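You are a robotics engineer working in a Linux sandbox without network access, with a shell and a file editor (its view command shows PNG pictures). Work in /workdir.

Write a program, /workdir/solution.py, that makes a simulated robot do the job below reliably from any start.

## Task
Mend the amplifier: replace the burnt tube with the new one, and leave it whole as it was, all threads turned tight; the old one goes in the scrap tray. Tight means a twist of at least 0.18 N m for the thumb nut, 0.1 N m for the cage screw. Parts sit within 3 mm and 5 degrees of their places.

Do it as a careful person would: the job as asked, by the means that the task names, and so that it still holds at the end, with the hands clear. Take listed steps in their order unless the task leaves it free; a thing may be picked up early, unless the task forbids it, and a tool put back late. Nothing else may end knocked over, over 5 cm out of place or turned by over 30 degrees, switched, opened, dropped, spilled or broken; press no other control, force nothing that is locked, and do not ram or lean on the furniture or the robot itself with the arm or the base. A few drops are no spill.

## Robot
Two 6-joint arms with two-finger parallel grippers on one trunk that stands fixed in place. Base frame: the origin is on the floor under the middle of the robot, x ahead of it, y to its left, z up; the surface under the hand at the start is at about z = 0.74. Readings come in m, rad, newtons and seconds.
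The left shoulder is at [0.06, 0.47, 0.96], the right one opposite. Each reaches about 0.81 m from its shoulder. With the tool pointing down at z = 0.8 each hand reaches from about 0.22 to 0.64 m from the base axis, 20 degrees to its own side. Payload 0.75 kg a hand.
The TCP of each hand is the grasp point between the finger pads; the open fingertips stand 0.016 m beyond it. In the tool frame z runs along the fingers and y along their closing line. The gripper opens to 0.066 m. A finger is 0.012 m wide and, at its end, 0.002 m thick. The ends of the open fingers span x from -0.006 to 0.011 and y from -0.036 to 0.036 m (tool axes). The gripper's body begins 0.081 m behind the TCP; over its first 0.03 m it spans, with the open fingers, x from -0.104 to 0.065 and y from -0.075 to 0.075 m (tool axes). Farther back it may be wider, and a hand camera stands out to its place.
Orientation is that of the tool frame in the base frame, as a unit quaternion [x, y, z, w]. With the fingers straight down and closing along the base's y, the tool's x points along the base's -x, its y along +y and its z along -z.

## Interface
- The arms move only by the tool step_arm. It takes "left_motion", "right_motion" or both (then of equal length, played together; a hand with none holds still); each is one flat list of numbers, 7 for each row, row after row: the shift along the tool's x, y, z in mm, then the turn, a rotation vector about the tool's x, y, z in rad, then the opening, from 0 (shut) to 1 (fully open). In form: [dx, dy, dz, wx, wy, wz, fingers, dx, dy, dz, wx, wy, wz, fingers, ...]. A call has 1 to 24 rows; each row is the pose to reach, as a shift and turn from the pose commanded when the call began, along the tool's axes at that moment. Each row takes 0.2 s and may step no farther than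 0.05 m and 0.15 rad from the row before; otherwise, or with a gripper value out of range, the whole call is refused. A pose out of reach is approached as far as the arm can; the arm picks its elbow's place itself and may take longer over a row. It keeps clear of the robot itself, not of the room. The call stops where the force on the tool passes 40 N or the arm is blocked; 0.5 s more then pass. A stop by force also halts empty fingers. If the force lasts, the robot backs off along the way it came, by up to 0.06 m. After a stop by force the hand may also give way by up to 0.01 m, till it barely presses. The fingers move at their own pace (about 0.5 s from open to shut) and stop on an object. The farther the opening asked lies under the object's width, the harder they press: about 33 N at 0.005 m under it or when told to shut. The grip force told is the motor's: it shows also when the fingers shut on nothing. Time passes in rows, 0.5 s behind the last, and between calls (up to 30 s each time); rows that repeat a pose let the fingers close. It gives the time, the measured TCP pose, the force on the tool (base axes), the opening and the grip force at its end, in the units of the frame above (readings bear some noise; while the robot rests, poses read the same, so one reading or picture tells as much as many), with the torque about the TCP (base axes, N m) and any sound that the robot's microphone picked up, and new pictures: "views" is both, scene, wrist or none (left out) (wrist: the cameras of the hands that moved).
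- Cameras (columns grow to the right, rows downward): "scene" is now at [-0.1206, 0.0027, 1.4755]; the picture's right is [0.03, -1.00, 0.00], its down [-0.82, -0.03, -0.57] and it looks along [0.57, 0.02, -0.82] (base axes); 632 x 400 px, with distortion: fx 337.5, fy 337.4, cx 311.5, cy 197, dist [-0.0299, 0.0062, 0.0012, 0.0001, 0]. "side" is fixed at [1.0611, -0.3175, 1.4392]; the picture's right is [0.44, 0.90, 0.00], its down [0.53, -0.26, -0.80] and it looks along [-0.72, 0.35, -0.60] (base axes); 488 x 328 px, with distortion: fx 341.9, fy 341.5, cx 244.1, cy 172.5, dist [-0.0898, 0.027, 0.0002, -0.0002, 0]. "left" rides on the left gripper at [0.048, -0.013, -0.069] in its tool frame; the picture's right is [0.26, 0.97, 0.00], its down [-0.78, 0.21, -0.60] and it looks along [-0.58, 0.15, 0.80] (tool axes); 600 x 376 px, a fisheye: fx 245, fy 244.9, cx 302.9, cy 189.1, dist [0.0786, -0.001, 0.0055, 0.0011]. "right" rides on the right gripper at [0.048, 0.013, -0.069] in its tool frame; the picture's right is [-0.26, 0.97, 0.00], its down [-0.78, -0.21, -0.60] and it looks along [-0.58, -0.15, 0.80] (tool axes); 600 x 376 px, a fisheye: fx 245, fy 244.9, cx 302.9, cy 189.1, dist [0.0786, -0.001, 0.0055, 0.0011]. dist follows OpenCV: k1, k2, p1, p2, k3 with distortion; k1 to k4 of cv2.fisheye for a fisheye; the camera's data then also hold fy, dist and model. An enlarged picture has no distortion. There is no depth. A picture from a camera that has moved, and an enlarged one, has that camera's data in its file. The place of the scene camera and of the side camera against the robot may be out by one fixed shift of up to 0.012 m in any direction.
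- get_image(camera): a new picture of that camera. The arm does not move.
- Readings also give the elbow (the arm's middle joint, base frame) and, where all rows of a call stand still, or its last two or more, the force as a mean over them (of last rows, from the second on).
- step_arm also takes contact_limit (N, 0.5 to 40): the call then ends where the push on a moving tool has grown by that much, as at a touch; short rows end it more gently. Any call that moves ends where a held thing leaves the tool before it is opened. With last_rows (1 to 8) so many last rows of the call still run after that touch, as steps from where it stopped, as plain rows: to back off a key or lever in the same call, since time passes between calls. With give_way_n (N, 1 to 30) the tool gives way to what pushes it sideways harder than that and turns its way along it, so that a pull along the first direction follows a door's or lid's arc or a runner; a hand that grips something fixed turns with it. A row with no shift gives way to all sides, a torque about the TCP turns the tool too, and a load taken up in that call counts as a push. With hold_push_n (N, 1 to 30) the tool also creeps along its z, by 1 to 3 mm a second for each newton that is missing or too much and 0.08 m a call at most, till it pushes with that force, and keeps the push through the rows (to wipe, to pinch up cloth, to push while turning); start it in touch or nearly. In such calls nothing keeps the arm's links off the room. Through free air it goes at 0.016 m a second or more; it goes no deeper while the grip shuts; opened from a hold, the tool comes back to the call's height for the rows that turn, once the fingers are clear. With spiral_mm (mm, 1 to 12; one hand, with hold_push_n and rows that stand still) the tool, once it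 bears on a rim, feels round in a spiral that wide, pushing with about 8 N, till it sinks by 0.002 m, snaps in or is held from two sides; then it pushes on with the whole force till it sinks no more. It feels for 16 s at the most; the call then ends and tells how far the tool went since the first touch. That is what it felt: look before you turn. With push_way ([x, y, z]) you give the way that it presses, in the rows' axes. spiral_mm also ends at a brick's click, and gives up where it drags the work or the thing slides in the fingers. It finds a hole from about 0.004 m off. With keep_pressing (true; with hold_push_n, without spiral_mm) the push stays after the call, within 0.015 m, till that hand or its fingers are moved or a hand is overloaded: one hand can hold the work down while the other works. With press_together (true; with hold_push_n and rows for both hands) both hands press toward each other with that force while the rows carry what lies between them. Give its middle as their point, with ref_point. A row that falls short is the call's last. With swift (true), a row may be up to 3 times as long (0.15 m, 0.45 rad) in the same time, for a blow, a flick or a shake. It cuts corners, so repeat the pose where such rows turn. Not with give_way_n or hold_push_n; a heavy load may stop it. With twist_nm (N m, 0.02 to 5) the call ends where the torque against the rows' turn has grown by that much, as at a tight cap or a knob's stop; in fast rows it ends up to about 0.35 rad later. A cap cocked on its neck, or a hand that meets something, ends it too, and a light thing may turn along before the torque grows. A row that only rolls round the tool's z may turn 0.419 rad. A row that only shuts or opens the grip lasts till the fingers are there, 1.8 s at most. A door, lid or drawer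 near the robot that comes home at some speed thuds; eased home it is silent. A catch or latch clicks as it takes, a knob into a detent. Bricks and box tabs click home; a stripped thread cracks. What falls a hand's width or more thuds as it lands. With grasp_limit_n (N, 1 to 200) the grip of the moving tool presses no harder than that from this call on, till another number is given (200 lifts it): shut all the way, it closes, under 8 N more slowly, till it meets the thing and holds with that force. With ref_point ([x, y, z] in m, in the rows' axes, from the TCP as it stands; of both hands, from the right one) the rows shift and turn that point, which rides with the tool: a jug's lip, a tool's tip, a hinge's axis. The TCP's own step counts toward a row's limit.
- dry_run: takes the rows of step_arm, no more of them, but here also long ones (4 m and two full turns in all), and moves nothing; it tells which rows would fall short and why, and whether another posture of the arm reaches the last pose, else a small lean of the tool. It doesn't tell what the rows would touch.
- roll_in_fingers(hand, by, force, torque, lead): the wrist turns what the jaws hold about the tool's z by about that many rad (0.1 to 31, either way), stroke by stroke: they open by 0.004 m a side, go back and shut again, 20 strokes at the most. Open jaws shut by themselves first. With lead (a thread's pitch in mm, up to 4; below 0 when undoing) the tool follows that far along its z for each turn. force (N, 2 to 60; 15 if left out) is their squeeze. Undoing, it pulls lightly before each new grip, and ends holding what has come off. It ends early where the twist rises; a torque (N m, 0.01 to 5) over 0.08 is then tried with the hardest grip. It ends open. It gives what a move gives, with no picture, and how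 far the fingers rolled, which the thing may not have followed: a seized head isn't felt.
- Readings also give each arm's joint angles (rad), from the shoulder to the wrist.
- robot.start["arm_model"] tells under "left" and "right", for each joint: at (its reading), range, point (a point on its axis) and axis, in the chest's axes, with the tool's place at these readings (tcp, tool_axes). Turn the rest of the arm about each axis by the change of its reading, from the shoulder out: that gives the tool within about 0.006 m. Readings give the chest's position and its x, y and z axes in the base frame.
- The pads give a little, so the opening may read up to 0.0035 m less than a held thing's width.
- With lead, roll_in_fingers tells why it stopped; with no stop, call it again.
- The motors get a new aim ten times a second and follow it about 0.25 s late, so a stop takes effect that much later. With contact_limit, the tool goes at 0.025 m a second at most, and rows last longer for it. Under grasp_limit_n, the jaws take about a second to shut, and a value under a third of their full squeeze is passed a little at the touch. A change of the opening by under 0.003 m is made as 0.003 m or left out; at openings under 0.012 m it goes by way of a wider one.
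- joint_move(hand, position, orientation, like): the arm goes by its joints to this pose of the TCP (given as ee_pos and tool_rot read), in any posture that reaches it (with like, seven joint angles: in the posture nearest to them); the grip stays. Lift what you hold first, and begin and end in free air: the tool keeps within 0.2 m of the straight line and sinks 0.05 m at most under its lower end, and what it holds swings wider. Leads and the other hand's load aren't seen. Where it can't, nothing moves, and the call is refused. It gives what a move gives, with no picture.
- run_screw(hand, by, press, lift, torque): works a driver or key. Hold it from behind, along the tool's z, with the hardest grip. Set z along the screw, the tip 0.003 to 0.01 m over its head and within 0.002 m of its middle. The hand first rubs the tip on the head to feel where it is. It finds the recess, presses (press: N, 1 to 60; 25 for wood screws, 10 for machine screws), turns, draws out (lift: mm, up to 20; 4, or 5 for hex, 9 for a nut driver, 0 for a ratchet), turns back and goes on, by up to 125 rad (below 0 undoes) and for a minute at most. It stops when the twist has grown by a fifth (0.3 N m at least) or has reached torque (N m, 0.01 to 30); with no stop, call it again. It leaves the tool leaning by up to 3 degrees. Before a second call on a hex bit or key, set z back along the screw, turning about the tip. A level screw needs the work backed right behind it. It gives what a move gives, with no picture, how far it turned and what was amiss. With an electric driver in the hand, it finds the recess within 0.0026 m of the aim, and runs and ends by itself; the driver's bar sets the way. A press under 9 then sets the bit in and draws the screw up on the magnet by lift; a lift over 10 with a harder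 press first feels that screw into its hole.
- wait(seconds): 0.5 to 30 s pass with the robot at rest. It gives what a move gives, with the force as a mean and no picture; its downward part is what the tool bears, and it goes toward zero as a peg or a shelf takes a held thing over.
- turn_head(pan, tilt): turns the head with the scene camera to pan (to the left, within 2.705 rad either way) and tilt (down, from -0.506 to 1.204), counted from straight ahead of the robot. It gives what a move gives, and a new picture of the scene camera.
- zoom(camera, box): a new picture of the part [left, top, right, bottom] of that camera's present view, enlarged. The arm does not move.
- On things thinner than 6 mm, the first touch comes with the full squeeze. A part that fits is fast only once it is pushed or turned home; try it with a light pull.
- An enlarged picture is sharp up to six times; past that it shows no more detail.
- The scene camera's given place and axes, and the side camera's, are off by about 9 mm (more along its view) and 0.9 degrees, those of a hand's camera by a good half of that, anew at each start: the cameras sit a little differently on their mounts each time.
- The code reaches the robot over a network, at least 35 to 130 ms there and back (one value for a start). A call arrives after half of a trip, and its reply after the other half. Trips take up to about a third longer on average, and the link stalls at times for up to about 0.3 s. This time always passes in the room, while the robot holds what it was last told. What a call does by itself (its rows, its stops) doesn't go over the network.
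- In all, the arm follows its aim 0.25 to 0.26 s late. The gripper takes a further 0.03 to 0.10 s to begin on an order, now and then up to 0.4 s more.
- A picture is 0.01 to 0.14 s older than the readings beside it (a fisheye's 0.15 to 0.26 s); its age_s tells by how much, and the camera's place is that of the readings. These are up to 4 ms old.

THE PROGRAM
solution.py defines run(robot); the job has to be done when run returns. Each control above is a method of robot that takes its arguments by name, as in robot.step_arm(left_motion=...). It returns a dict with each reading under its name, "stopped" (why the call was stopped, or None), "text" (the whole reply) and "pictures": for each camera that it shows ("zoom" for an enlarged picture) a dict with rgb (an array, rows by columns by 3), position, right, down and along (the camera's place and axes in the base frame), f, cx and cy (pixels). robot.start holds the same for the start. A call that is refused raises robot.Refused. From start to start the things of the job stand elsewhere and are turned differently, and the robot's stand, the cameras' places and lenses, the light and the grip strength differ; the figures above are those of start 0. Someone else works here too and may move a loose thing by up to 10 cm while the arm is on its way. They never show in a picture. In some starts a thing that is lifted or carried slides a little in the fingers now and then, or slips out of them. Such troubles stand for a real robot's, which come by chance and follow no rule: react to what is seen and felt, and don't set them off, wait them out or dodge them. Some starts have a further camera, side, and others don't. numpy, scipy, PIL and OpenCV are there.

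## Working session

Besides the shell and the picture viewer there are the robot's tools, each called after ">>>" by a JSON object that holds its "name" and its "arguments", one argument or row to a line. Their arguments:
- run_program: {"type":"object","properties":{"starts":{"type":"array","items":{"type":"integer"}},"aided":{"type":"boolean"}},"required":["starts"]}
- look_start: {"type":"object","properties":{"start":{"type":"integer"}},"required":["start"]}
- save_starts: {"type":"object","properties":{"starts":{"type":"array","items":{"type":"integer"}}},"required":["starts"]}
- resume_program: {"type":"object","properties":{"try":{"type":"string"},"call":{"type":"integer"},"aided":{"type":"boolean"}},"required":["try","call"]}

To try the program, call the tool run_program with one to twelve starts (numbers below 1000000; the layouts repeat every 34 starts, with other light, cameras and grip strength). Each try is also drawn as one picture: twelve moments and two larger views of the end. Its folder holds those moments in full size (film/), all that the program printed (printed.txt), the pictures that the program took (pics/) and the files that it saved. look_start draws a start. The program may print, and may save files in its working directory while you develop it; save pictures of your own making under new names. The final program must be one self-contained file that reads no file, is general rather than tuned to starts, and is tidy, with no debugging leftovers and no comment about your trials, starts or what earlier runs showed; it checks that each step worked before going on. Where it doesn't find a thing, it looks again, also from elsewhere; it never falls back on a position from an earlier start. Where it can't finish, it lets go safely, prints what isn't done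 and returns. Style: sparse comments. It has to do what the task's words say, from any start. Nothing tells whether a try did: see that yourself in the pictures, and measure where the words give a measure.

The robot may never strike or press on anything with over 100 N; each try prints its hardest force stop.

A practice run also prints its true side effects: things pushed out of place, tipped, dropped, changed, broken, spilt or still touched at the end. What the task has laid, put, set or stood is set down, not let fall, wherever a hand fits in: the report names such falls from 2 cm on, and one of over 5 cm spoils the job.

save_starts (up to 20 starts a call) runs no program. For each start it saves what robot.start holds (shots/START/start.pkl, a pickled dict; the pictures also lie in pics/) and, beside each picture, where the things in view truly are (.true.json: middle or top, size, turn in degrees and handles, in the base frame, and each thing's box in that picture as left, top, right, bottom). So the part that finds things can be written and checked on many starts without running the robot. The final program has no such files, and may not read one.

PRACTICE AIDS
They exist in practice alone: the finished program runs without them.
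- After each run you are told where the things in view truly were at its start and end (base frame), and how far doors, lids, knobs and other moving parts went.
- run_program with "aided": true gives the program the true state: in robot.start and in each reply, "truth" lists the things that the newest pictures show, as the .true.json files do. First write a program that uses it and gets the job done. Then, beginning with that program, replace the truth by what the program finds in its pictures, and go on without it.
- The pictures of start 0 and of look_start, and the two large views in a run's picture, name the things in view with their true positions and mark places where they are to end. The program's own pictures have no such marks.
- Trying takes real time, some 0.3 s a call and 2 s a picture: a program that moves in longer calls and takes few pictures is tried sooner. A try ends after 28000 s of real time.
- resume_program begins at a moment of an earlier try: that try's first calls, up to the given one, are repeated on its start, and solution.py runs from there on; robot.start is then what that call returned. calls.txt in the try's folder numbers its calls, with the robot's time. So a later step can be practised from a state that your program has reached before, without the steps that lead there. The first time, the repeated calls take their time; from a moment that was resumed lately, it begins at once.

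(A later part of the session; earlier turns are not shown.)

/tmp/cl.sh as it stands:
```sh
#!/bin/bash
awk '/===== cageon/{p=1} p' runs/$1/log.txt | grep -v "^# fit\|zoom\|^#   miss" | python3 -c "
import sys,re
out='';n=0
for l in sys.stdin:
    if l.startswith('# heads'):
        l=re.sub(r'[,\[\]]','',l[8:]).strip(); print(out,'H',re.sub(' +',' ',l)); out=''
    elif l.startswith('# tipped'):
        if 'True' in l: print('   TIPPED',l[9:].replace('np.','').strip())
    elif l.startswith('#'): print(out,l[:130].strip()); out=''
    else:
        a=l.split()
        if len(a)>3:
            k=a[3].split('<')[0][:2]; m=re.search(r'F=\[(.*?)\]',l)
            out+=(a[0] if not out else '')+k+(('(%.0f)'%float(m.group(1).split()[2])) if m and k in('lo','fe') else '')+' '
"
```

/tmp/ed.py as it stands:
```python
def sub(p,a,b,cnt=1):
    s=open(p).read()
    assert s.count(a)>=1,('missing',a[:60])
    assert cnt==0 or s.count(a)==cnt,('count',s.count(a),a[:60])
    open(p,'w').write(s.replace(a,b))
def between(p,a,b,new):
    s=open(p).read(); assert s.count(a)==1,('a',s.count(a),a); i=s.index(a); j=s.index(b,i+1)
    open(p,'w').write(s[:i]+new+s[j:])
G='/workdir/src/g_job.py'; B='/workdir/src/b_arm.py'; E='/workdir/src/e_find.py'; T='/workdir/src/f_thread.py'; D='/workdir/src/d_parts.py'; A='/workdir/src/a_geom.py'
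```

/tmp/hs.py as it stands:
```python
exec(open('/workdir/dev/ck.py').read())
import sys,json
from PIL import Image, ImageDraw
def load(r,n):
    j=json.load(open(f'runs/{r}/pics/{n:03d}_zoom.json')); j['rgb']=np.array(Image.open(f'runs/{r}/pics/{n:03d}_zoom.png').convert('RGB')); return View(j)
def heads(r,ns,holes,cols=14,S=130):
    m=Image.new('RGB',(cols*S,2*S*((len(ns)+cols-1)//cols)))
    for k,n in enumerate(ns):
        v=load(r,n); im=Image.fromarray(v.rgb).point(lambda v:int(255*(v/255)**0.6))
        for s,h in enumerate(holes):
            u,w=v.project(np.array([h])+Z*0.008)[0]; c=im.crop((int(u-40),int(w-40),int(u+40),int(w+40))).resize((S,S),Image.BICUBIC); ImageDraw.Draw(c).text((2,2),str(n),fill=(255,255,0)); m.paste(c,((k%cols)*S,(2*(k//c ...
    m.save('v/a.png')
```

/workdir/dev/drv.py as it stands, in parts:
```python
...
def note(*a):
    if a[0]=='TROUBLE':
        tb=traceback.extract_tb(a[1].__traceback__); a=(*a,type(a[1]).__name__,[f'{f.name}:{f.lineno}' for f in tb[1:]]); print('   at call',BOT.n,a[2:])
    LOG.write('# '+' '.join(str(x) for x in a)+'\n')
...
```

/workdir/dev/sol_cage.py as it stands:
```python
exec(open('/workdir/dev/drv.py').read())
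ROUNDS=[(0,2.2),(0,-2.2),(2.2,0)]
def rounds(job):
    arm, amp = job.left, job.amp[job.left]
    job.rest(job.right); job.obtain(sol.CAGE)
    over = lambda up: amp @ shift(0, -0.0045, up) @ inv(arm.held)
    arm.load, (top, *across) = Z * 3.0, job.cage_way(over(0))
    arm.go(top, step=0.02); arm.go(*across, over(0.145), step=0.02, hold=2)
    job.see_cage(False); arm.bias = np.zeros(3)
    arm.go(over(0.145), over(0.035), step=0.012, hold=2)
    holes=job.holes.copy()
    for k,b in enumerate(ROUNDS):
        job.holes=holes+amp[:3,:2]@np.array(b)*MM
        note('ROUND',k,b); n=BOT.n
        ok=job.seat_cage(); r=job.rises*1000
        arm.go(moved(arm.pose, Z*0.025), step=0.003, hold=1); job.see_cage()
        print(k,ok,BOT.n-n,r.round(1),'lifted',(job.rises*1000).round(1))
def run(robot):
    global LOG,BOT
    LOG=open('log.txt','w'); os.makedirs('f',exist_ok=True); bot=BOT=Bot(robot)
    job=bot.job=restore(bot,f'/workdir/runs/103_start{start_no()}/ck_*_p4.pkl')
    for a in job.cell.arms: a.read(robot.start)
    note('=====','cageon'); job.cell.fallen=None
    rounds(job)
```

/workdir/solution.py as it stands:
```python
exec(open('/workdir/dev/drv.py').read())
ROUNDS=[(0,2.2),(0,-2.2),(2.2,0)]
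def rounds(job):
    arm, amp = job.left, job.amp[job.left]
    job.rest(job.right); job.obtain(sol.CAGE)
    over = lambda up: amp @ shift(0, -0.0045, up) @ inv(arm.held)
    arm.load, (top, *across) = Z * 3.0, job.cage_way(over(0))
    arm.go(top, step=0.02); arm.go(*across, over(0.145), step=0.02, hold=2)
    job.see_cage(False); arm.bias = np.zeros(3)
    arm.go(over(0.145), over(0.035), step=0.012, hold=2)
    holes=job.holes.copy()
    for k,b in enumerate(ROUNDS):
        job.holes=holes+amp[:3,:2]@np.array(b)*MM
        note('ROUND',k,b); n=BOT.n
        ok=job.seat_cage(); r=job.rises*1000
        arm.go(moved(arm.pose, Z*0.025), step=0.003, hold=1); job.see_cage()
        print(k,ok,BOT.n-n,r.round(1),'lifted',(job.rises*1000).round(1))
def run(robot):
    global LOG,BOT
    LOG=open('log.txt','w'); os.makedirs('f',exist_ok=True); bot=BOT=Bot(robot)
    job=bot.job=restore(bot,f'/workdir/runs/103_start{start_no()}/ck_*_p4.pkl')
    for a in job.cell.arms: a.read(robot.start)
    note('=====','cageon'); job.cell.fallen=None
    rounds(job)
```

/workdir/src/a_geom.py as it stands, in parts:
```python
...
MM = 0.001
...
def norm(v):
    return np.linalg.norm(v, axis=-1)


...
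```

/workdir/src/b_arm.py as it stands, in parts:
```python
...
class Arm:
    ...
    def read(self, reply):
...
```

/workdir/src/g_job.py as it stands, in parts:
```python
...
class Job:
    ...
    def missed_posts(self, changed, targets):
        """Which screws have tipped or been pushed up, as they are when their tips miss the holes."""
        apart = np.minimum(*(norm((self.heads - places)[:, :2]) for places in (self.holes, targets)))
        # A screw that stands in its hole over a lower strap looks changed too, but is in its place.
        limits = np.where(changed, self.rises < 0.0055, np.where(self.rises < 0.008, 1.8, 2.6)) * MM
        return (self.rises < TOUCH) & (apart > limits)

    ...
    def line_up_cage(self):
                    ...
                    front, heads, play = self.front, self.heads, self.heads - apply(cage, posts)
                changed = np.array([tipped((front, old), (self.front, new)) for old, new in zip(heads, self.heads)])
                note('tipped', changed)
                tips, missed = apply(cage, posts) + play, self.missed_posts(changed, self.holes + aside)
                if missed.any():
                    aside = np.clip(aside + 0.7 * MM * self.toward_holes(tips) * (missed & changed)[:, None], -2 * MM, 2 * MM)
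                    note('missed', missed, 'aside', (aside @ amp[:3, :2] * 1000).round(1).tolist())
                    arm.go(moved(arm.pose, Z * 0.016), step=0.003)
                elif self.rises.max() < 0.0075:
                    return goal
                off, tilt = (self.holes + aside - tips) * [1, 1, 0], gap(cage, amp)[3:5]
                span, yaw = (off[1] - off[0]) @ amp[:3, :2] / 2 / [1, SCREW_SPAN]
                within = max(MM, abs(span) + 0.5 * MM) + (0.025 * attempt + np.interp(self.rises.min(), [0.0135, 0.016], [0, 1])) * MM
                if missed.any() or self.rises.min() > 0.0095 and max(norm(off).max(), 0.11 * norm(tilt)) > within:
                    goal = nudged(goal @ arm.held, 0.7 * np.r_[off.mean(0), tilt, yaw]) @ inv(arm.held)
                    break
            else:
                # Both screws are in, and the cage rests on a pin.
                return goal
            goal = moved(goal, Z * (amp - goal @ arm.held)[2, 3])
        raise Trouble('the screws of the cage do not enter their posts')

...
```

```bash
cd /workdir && cat > /tmp/e2.py <<'EOF'
exec(open('/tmp/ed.py').read())
sub(G,'''            else:
                # Both screws are in, and the cage rests on a pin.
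                return goal
''','')
sub(G,'''                elif self.rises.max() < 0.0075:
                    return goal
''','''                elif self.rises.max() < 0.0075 or up < 0.003 and attempt > 12:
                    return goal
''')
EOF
python /tmp/e2.py; python - <<'EOF'
import re
s=open('/workdir/dev/sol_cage.py').read()
s=s.replace("ROUNDS=[(0,2.2),(0,-2.2),(2.2,0)]","ROUNDS=[(0,1.6),(0,-1.6),(1.6,0),(0,0)]")
s=s.replace("note('ROUND',k,b); n=BOT.n","note('ROUND',k,b); n=BOT.n\n        if n>330: break")
s=s.replace("def rounds(job):","""def rounds(job):
    see=job.see_cage
    def capped(*a):
        if BOT.n>450: raise SystemExit
        return see(*a)
    job.see_cage=capped""")
s=s.replace("    rounds(job)\n","    try: rounds(job)\n    except SystemExit: print('capped')\n")
open('/workdir/dev/sol_cage.py','w').write(s)
EOF
cp dev/sol_cage.py solution.py; cat solution.py | head -12; python build.py --help 2>/dev/null | head -3; cp dev/sol_cage.py solution.py; cat build.py
```

```text
exec(open('/workdir/dev/drv.py').read())
ROUNDS=[(0,1.6),(0,-1.6),(1.6,0),(0,0)]
def rounds(job):
    see=job.see_cage
    def capped(*a):
        if BOT.n>450: raise SystemExit
        return see(*a)
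    job.see_cage=capped
    arm, amp = job.left, job.amp[job.left]
    job.rest(job.right); job.obtain(sol.CAGE)
    over = lambda up: amp @ shift(0, -0.0045, up) @ inv(arm.held)
    arm.load, (top, *across) = Z * 3.0, job.cage_way(over(0))
--help 2385 lines
import glob,re,sys
s=''.join(open(f).read() for f in sorted(glob.glob('/workdir/src/[a-y]_*.py')))
s=''.join(l for l in s.splitlines(True) if not l.strip().startswith('note('))
assert 'note(' not in s
out=sys.argv[1] if len(sys.argv)>1 else '/workdir/solution.py'
open(out,'w').write(s); compile(s,out,'exec'); print(out,len(s.splitlines()),'lines')
```

```bash
cd /workdir && rm -f -- ./--help && ls
```

```text
__pycache__
build.py
dev
mont.py
old
pics
runs
shots
solution.py
src
start0
v
```

>>> {"name": "resume_program", "arguments": {
  "try": "103_start589",
  "call": 567
}}

```text
start 589: the program ran to its end; ended at 1375 s after 331 calls; force stops 0; side effects: pa cage is still touched; picture: runs/107_start589/film.png
truly, at the start (base frame, m): tube retainer bar middle [0.409, -0.016, 0.879], turned -90.0 degrees; tube cage middle [0.409, -0.04, 0.873], turned -90.0 degrees; rectifier tube middle [0.409, -0.106, 0.838], turned -90.0 degrees; tube middle [0.409, -0.052, 0.842], turned -90.0 degrees; tube middle [0.284, -0.078, 0.755], turned 104.0 degrees; thumb nut middle [0.409, -0.016, 0.893], turned -90.0 degrees; cage screw middle [0.409, 0.068, 0.916], turned -90.0 degrees; cage screw middle [0.409, -0.148, 0.916], turned -90.0 degrees; burnt tube middle [0.409, 0.02, 0.842], turned -90.0 degrees; scrap top [0.414, -0.411, 0.744], turned -58.0 degrees; cross screwdriver middle [0.46, -0.255, 0.755], turned 0.0 degrees; tube power amplifier middle [0.445, -0.04, 0.829], turned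 -90.0 degrees; scrap tray middle [0.414, -0.411, 0.756], turned -58.0 degrees; leaflet middle [0.704, -0.029, 0.873], turned -82.0 degrees
truly, at the end (base frame, m): tube retainer bar middle [0.409, -0.016, 0.879], turned -91.0 degrees; tube cage middle [0.409, -0.041, 0.893], turned -90.0 degrees; rectifier tube middle [0.409, -0.106, 0.838], turned -90.0 degrees; tube middle [0.409, -0.052, 0.842], turned -90.0 degrees; tube middle [0.409, 0.02, 0.842], turned -91.0 degrees; thumb nut middle [0.409, -0.016, 0.893], turned -28.0 degrees; cage screw middle [0.409, 0.067, 0.934], turned 58.0 degrees; cage screw middle [0.409, -0.149, 0.939], turned 54.0 degrees; burnt tube middle [0.407, -0.41, 0.759], turned 144.0 degrees; scrap top [0.414, -0.411, 0.744], turned -58.0 degrees; tube power amplifier middle [0.445, -0.04, 0.829], turned -90.0 degrees; cross screwdriver middle [0.46, -0.255, 0.755], turned 0.0 degrees; scrap tray middle [0.414, -0.411, 0.756], turned -58.0 degrees; leaflet middle [0.704, -0.029, 0.873], turned -82.0 degrees
restored /workdir/runs/103_start589/ck_1026.8_p4.pkl
0 True 312 [0.2 0. ] lifted [17.6 22.9]
```

```bash
cd /workdir; /tmp/cl.sh 107_start589 | cut -c1-140 | head -110
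```

```text
 # ===== cageon
1go se go lo ro lo ro lo al se go pl lo(5) se go go go  H 1.53 -0.4 -7.0 156.0 -0.8 -7.2 161.2 1.4 0.3 -0.1 frame -1.2 -6.8 -1.2 -6.8
19go  # ROUND 0 (0, 1.6)
20se go  H 1.62 1.6 -7.9 38.5 0.4 -8.7 41.4 0.8 -0. 0.1 frame 0.5 -7.5 0.6 -8.2
24pl pl lo(2)  H 1.62 0.6 -3.5 17.9 -0.7 -2.0 19.6 0.4 0.1 -0.5 frame -0.6 -2.8 -0.6 -1.3
29pl pl pl lo(2)  H 1.59 0.8 -0.5 18.0 -0.4 -0.5 19.3 0.4 0. -0.1 frame -0.4 0.1 -0.3 0.3
35lo(2)  H 1.61 0.9 0.4 13.0 -0.3 0.3 14.0 0.3 0. 0. frame -0.2 1.1 -0.2 0.8
38lo(2)  H 1.64 0.4 -0.4 9.8 -0.5 0.3 11.2 0.4 0.2 -0.1 frame -0.4 0.9 -0.4 1.1
41lo(2)  H 1.61 0.1 0.6 8.7 -0.5 0.8 10.3 0.4 0.2 -0.3 frame -0.5 0.6 -0.4 1.4
44lo(3)  H 1.67 -0.1 0.9 8.0 -0.1 0.4 8.9 0.3 0.2 -0.2 frame -0.6 0.5 -0.5 0.8
47lo(1)  H 1.62 -0.6 0.5 7.3 0.2 1.7 7.4 0. -0.1 -0.1 frame -0.6 0.5 -0.6 0.7
   TIPPED [ True False]
 # leans [[-0.6, -2.5], [0.1, -1.6]]
 # missed [ True False] aside [[-0.2, -0.7], [0.0, 0.0]]
50go pl pl pl pl lo(2)  H 1.6 -0.0 -2.0 16.8 -0.7 -2.4 16.1 -0.2 -0.1 0.1 frame -0.4 -0.6 -0.3 -1.2
58pl pl pl pl pl pl pl lo(-1)  H 1.62 -0.9 -1.2 15.6 -1.6 0.2 13.7 -0.5 -0.1 -0.2 frame -1.1 0.7 -1.0 1.1
68pl pl pl pl pl pl pl lo(1)  H 1.63 0.2 -0.2 18.4 -0.3 -0.2 19.8 0.4 -0. 0.1 frame -0.1 1.5 -0.0 0.8
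78lo(1)  H 1.61 -0.1 -0.2 14.7 -0.7 0.1 16.0 0.3 0.2 0.1 frame -0.4 1.6 -0.4 1.1
81lo(3)  H 1.62 0.1 0.4 10.1 -0.5 0.5 11.8 0.4 0.2 0. frame -0.2 1.7 -0.2 1.3
84lo(4)  H 1.6 -0.1 2.5 8.4 -0.4 0.7 10.2 0.5 0.3 0. frame -0.2 1.9 -0.1 1.4
87lo(4)  H 1.61 -0.2 2.7 8.2 0.2 3.6 7.8 -0.1 -0. -0.2 frame -0.7 1.9 -0.6 2.3
 # leans [[0.5, 0.2], [0.6, -0.4]]
 # missed [ True  True] aside [[-0.2, -0.7], [0.0, 0.0]]
90go pl lo(2)  H 1.62 1.4 0.4 19.1 1.0 0.4 18.8 -0.1 0.1 0. frame 0.8 1.9 0.9 1.5
95lo(2)  H 1.63 0.8 -0.3 14.4 0.3 -0.8 14.1 -0.1 0. 0.2 frame 0.2 1.3 0.3 0.3
98lo(1)  H 1.62 1.0 -0.1 10.3 0.7 -0.3 9.6 -0.2 -0. 0.1 frame 0.5 1.4 0.6 0.7
101pl lo(2)  H 1.61 1.7 -0.9 17.1 0.7 0.7 18.0 0.2 0.1 -0.1 frame 0.1 0.4 0.2 0.5
105lo(1)  H 1.62 1.9 -0.4 12.6 0.9 1.4 13.2 0.2 0. -0. frame 0.3 1.2 0.3 1.0
108pl pl pl lo(2)  H 1.61 0.3 -0.2 18.5 -0.5 0.9 19.5 0.2 -0.2 0.2 frame -1.2 1.7 -1.1 0.7
114lo(2)  H 1.61 -0.5 -0.4 13.9 -1.3 0.2 14.3 0.1 0.1 0.2 frame -2.1 1.0 -2.1 0.1
117lo(2)  H 1.62 -0.7 0.4 9.2 -0.9 -0.1 9.8 0.2 0.1 0. frame -2.2 1.0 -2.1 0.6
120lo(2)  H 1.63 -1.1 1.2 8.2 -0.1 -0.4 8.5 0.1 0.2 0.1 frame -2.1 0.7 -2.0 -0.1
123lo(3)  H 1.6 -0.4 1.4 8.1 -0.1 -0.1 8.4 0.1 0.2 0.1 frame -1.9 0.9 -1.8 0.1
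126lo(5)  H 1.59 -0.7 1.0 7.5 0.2 0.2 7.7 0. -0.1 -0. frame -1.9 0.5 -1.8 0.4
   TIPPED [False  True]
 # leans [[0.1, -1.2], [0.6, -3.1]]
 # missed [False  True] aside [[-0.2, -0.7], [0.1, -0.7]]
129go pl pl lo(2)  H 1.63 1.9 0.2 15.9 1.7 -1.7 18.2 0.6 0.4 0.4 frame 0.4 1.3 0.5 -0.6
135pl pl pl pl pl lo(1)  H 1.62 0.0 -1.2 16.8 -0.2 -2.4 16.5 -0.1 -0.2 0.2 frame -1.4 -0.1 -1.3 -1.2
143lo(2)  H 1.61 0.5 -0.2 13.6 0.4 -1.3 13.5 -0. -0. 0.3 frame -0.9 1.1 -0.8 -0.2
146lo(2)  H 1.63 0.7 -0.6 11.9 0.5 -1.2 11.5 -0.1 0. 0.3 frame -0.8 1.3 -0.7 -0.0
149lo(2)  H 1.59 -0.1 0.6 9.0 -0.1 -1.2 9.1 0. 0.2 0.2 frame -1.5 0.6 -1.4 -0.3
152lo(2)  H 1.62 0.0 1.8 8.0 -0.0 -1.2 7.2 -0.2 -0. 0.2 frame -1.1 0.9 -1.1 -0.3
 # leans [[0.2, 0.2], [-1.0, -3.1]]
 # missed [ True False] aside [[-0.2, -0.7], [0.1, -0.7]]
155go pl pl lo(1)  H 1.61 0.4 -1.6 22.1 -0.5 -0.4 20.0 -0.5 -0.1 -0.3 frame -1.2 -0.1 -1.2 0.8
161lo(3)  H 1.59 0.8 -1.0 18.2 0.0 -0.2 17.2 -0.3 -0. -0.2 frame -0.6 0.7 -0.5 1.2
164lo(2)  H 1.63 1.2 -0.8 15.2 0.5 0.1 14.3 -0.2 0.1 -0.2 frame -0.2 0.9 -0.1 1.4
167lo(0)  H 1.62 1.2 -0.7 12.0 0.4 -0.1 10.3 -0.4 -0. -0.1 frame -0.2 0.7 -0.2 0.9
170pl pl pl pl pl pl pl lo(-3)  H 1.63 -2.2 -2.2 16.4 -3.1 -3.1 15.6 -0.2 -0.5 0.3 frame -3.8 -0.7 -3.7 -2.0
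180pl pl pl pl pl pl lo(2)  H 1.63 1.4 1.1 17.5 0.4 0.9 18.9 0.4 0.4 0.1 frame -0.2 2.9 -0.1 2.3
189lo(2)  H 1.62 1.8 2.2 13.2 1.0 1.7 15.0 0.5 0.6 0.1 frame 0.3 3.3 0.3 2.6
192pl pl pl pl lo(2)  H 1.62 0.8 -1.0 17.3 -0.2 -0.3 18.1 0.2 -0.1 -0.1 frame -0.9 0.5 -0.8 0.7
199lo(-1)  H 1.61 0.6 -1.2 13.9 -0.4 0.1 14.0 0. -0.1 -0.2 frame -0.9 0.7 -0.8 1.1
202lo(0)  H 1.62 0.1 -1.0 9.4 -0.4 -0.4 8.9 -0.1 -0.2 -0.2 frame -1.4 0.1 -1.4 0.5
205lo(2)  H 1.63 0.2 -2.5 7.7 -0.1 2.4 7.7 0. -0.5 -0.8 frame -1.1 -1.4 -1.1 1.5
   TIPPED [False  True]
 # leans [[0.3, -2.1], [-0.1, -0.9]]
 # missed [ True  True] aside [[-0.2, -0.7], [0.1, -0.7]]
208go pl lo(2)  H 1.61 1.1 0.7 18.1 0.7 -1.7 18.7 0.1 0.6 0.2 frame -0.2 0.5 -0.2 -0.6
213lo(2)  H 1.63 0.6 2.3 13.9 0.2 -0.3 14.6 0.2 0.6 0.3 frame -0.8 2.1 -0.8 0.6
216pl pl pl pl lo(2)  H 1.62 -0.1 -2.7 17.6 -0.7 -2.3 17.4 -0. -0.1 -0.2 frame -1.4 -1.7 -1.3 -1.3
223lo(3)  H 1.6 -0.6 -2.5 13.0 -1.0 -2.5 13.4 0.1 -0.2 -0.2 frame -1.9 -1.6 -1.8 -1.2
226pl lo(2)  H 1.63 0.1 0.3 17.5 -0.3 -0.8 17.5 0. 0.1 0. frame -1.2 0.7 -1.1 0.3
230lo(3)  H 1.63 0.2 0.2 12.6 -0.3 -0.2 12.2 -0.1 0. -0.1 frame -1.1 0.8 -1.1 0.9
233lo(1)  H 1.61 -0.8 -0.9 9.0 -0.8 -0.3 8.1 -0.2 0.2 -0.2 frame -2.1 -0.4 -2.0 0.2
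236lo(1)  H 1.61 -0.8 -0.1 8.0 -0.5 0.1 7.8 -0.1 0.2 -0.3 frame -1.9 -0.3 -1.8 0.4
239lo(2)  H 1.31 -0.4 -2.8 5.2 -0.2 -1.8 5.0 -0. -0.3 0.1 frame -0.8 -0.8 -0.8 -1.3
   TIPPED [ True False]
 # leans [[-0.2, -5.9], [-1.3, -3.9]]
 # missed [ True False] aside [[-0.2, -0.7], [0.1, -0.7]]
242go pl pl pl pl pl pl pl lo(2)  H 1.61 -1.7 -1.4 16.4 -2.4 2.7 18.0 0.4 1.3 -0.7 frame -1.5 -0.4 -1.4 1.9
253pl lo(3)  H 1.63 0.9 0.7 16.1 0.1 1.7 17.7 0.4 0.7 -0. frame 1.0 1.5 1.1 1.3
257lo(-4)  H 1.61 -0.3 0.4 9.5 -1.1 2.2 10.2 0.2 0.4 -0.2 frame -0.6 1.4 -0.5 1.9
260pl pl pl pl pl pl pl lo(1)  H 1.61 1.3 -1.2 14.6 0.9 -0.3 13.8 -0.2 0.4 0.5 frame 0.7 0.2 0.8 -1.9
270lo(2)  H 1.62 0.6 -2.1 10.0 0.3 -0.7 9.3 -0.2 0.2 0.3 frame 0.0 -0.9 0.1 -2.3
273lo(1)  H 1.61 0.5 -2.7 7.9 -0.0 -1.5 6.9 -0.3 0.3 0.5 frame -0.1 -0.7 -0.0 -2.9
 # leans [[0.5, -3.2], [-1.0, -3.9]]
 # missed [ True False] aside [[-0.2, -0.7], [0.1, -0.7]]
276go pl lo(2)  H 1.64 2.7 -0.0 11.4 2.7 -1.2 19.1 2. 0.6 0.6 frame 1.8 0.8 1.7 -1.7
281pl pl pl pl pl lo(3)  H 1.62 0.9 -0.1 11.3 0.8 -3.0 13.8 0.7 -0.8 1.1 frame -0.0 1.0 -0.0 -3.4
289pl pl pl lo(0)  H 1.61 0.7 -0.5 19.3 0.0 0.9 19.2 -0. -0.3 0.2 frame -0.7 0.9 -0.7 -0.3
295lo(3)  H 1.61 0.3 -0.8 15.7 -0.5 0.3 16.3 0.2 -0.2 0.2 frame -1.3 0.8 -1.3 -0.2
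298lo(1)  H 1.6 -0.3 0.6 11.7 -0.9 1.4 12.8 0.3 -0.1 0.3 frame -1.9 1.7 -1.8 0.3
301pl lo(2)  H 1.61 0.5 -1.0 18.1 -0.1 -0.6 18.6 0.1 -0.6 0.4 frame -1.0 0.2 -1.0 -1.6
305lo(2)  H 1.62 1.2 -0.6 15.9 0.5 0.1 17.0 0.3 -0.4 0.3 frame -0.5 0.8 -0.4 -0.8
308lo(1)  H 1.62 0.8 0.3 13.9 0.1 1.5 14.6 0.2 -0.3 0.3 frame -0.8 1.4 -0.7 0.2
311pl pl pl lo(2)  H 1.61 0.9 -1.7 17.0 0.3 -2.6 16.7 -0.1 0.2 0.9 frame -0.6 -0.2 -0.6 -3.7
317lo(2)  H 1.62 0.8 -1.5 11.4 0.3 -1.7 11.3 -0. 0.2 0.6 frame -0.8 -0.4 -0.7 -2.9
320lo(1)  H 1.62 0.1 -2.3 7.7 -0.2 -2.4 7.4 -0.1 0.2 0.8 frame -1.1 -0.5 -1.1 -3.8
323lo(3)  H 1.62 0.1 -1.8 6.0 -0.4 -1.5 7.3 0.4 -0.1 0.5 frame -1.4 -0.9 -1.3 -3.1
326lo(6)  H 1.43 -0.1 -2.0 0.2 0.1 -1.4 0.0 -0. -0.1 0.2 frame -0.3 -1.2 -0.3 -2.2
329go  H 1.61 1.3 -2.3 17.6 1.0 -1.1 22.9 1.4 -0.2 0.1 frame -0.1 -1.7 -0.1 -2.4
 # ROUND 1 (0, -1.6)
```

```bash
cd /workdir && cat > /tmp/e3.py <<'EOF'
exec(open('/tmp/ed.py').read())
sub(G,'''        apart = np.minimum(*(norm((self.heads - places)[:, :2]) for places in (self.holes, targets)))
''','''        heads = self.heads + 0.4 * MM * self.amp[self.left][:3, 1]
        apart = np.minimum(*(norm((heads - places)[:, :2]) for places in (self.holes, targets)))
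''')
EOF
python /tmp/e3.py; python build.py && python /tmp/lint.py; cp solution.py old/solution_108.py; cp -r src old/src_108; grep -n "POSTS" solution.py | head -20; awk 'length>160' solution.py | wc -l
```

```text
/workdir/solution.py 2386 lines
885:POSTS = [shift(side * SCREW_SPAN, 0, 0) for side in (-1, 1)]
933:    for post in POSTS:
982:            *[box(amp @ post, (14, 14, 122), (0, 0, -63)) for post in POSTS]]
1063:    guesses = [moved(M, Z * max(0, lowest - M[2, 3])) for M in (cage @ post for post in POSTS)]
1455:        lean = lambda arm: norm(arm.leaned(frame(DOWN, (self.amp[arm] @ POSTS[post])[:3, 3] + TIPS))[:2, 2]) + 1e-3 * (arm.sign > 0) * (2 * post - 1)
1460:            head = self.look_round(arm, screw_shape, self.amp[arm] @ POSTS[post] @ shift(0, 0, rise), 4, 0.008)
1802:        self.rises = np.array([(cage @ post)[2, 3] - seat for post in POSTS])
1838:        arm, amp, posts = self.left, self.amp[self.left], np.array(POSTS)[:, :3, 3]
1
Traceback (most recent call last):
  File "/tmp/lint.py", line 1, in <module>
    import ast,builtins,sys,re
    import re
  File "/tmp/re.py", line 1, in <module>
    exec(open('/tmp/hs.py').read())
  File "<string>", line 1, in <module>
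  File "<string>", line 1, in <module>
  File "<string>", line 2, in <module>
  File "<string>", line 1, in <module>
    magic_check = re.compile('([*?[])')
AttributeError: module 're' has no attribute 'compile' (consider renaming '/tmp/re.py' since it has the same name as the standard library module named 're' and prevents importing that standard library module)
```

```bash
cd /workdir && head -3 /tmp/re.py; mv /tmp/re.py /tmp/re_old.py; python /tmp/lint.py; awk 'length>160' solution.py
```

```text
exec(open('/tmp/hs.py').read())
np.set_printoptions(linewidth=200,suppress=True,precision=1)
def replay(r,ck,ns):
unused top set()
undefined set()
self attrs undefined {'sum'}
long lines 3 161
        rim = [box(tray, size, np.multiply(middle, (s, s, 1))) for s in (1, -1) for size, middle in (((6, 140, 32), (52, 0, -16)), ((110, 6, 32), (0, 67, -16)))]
```

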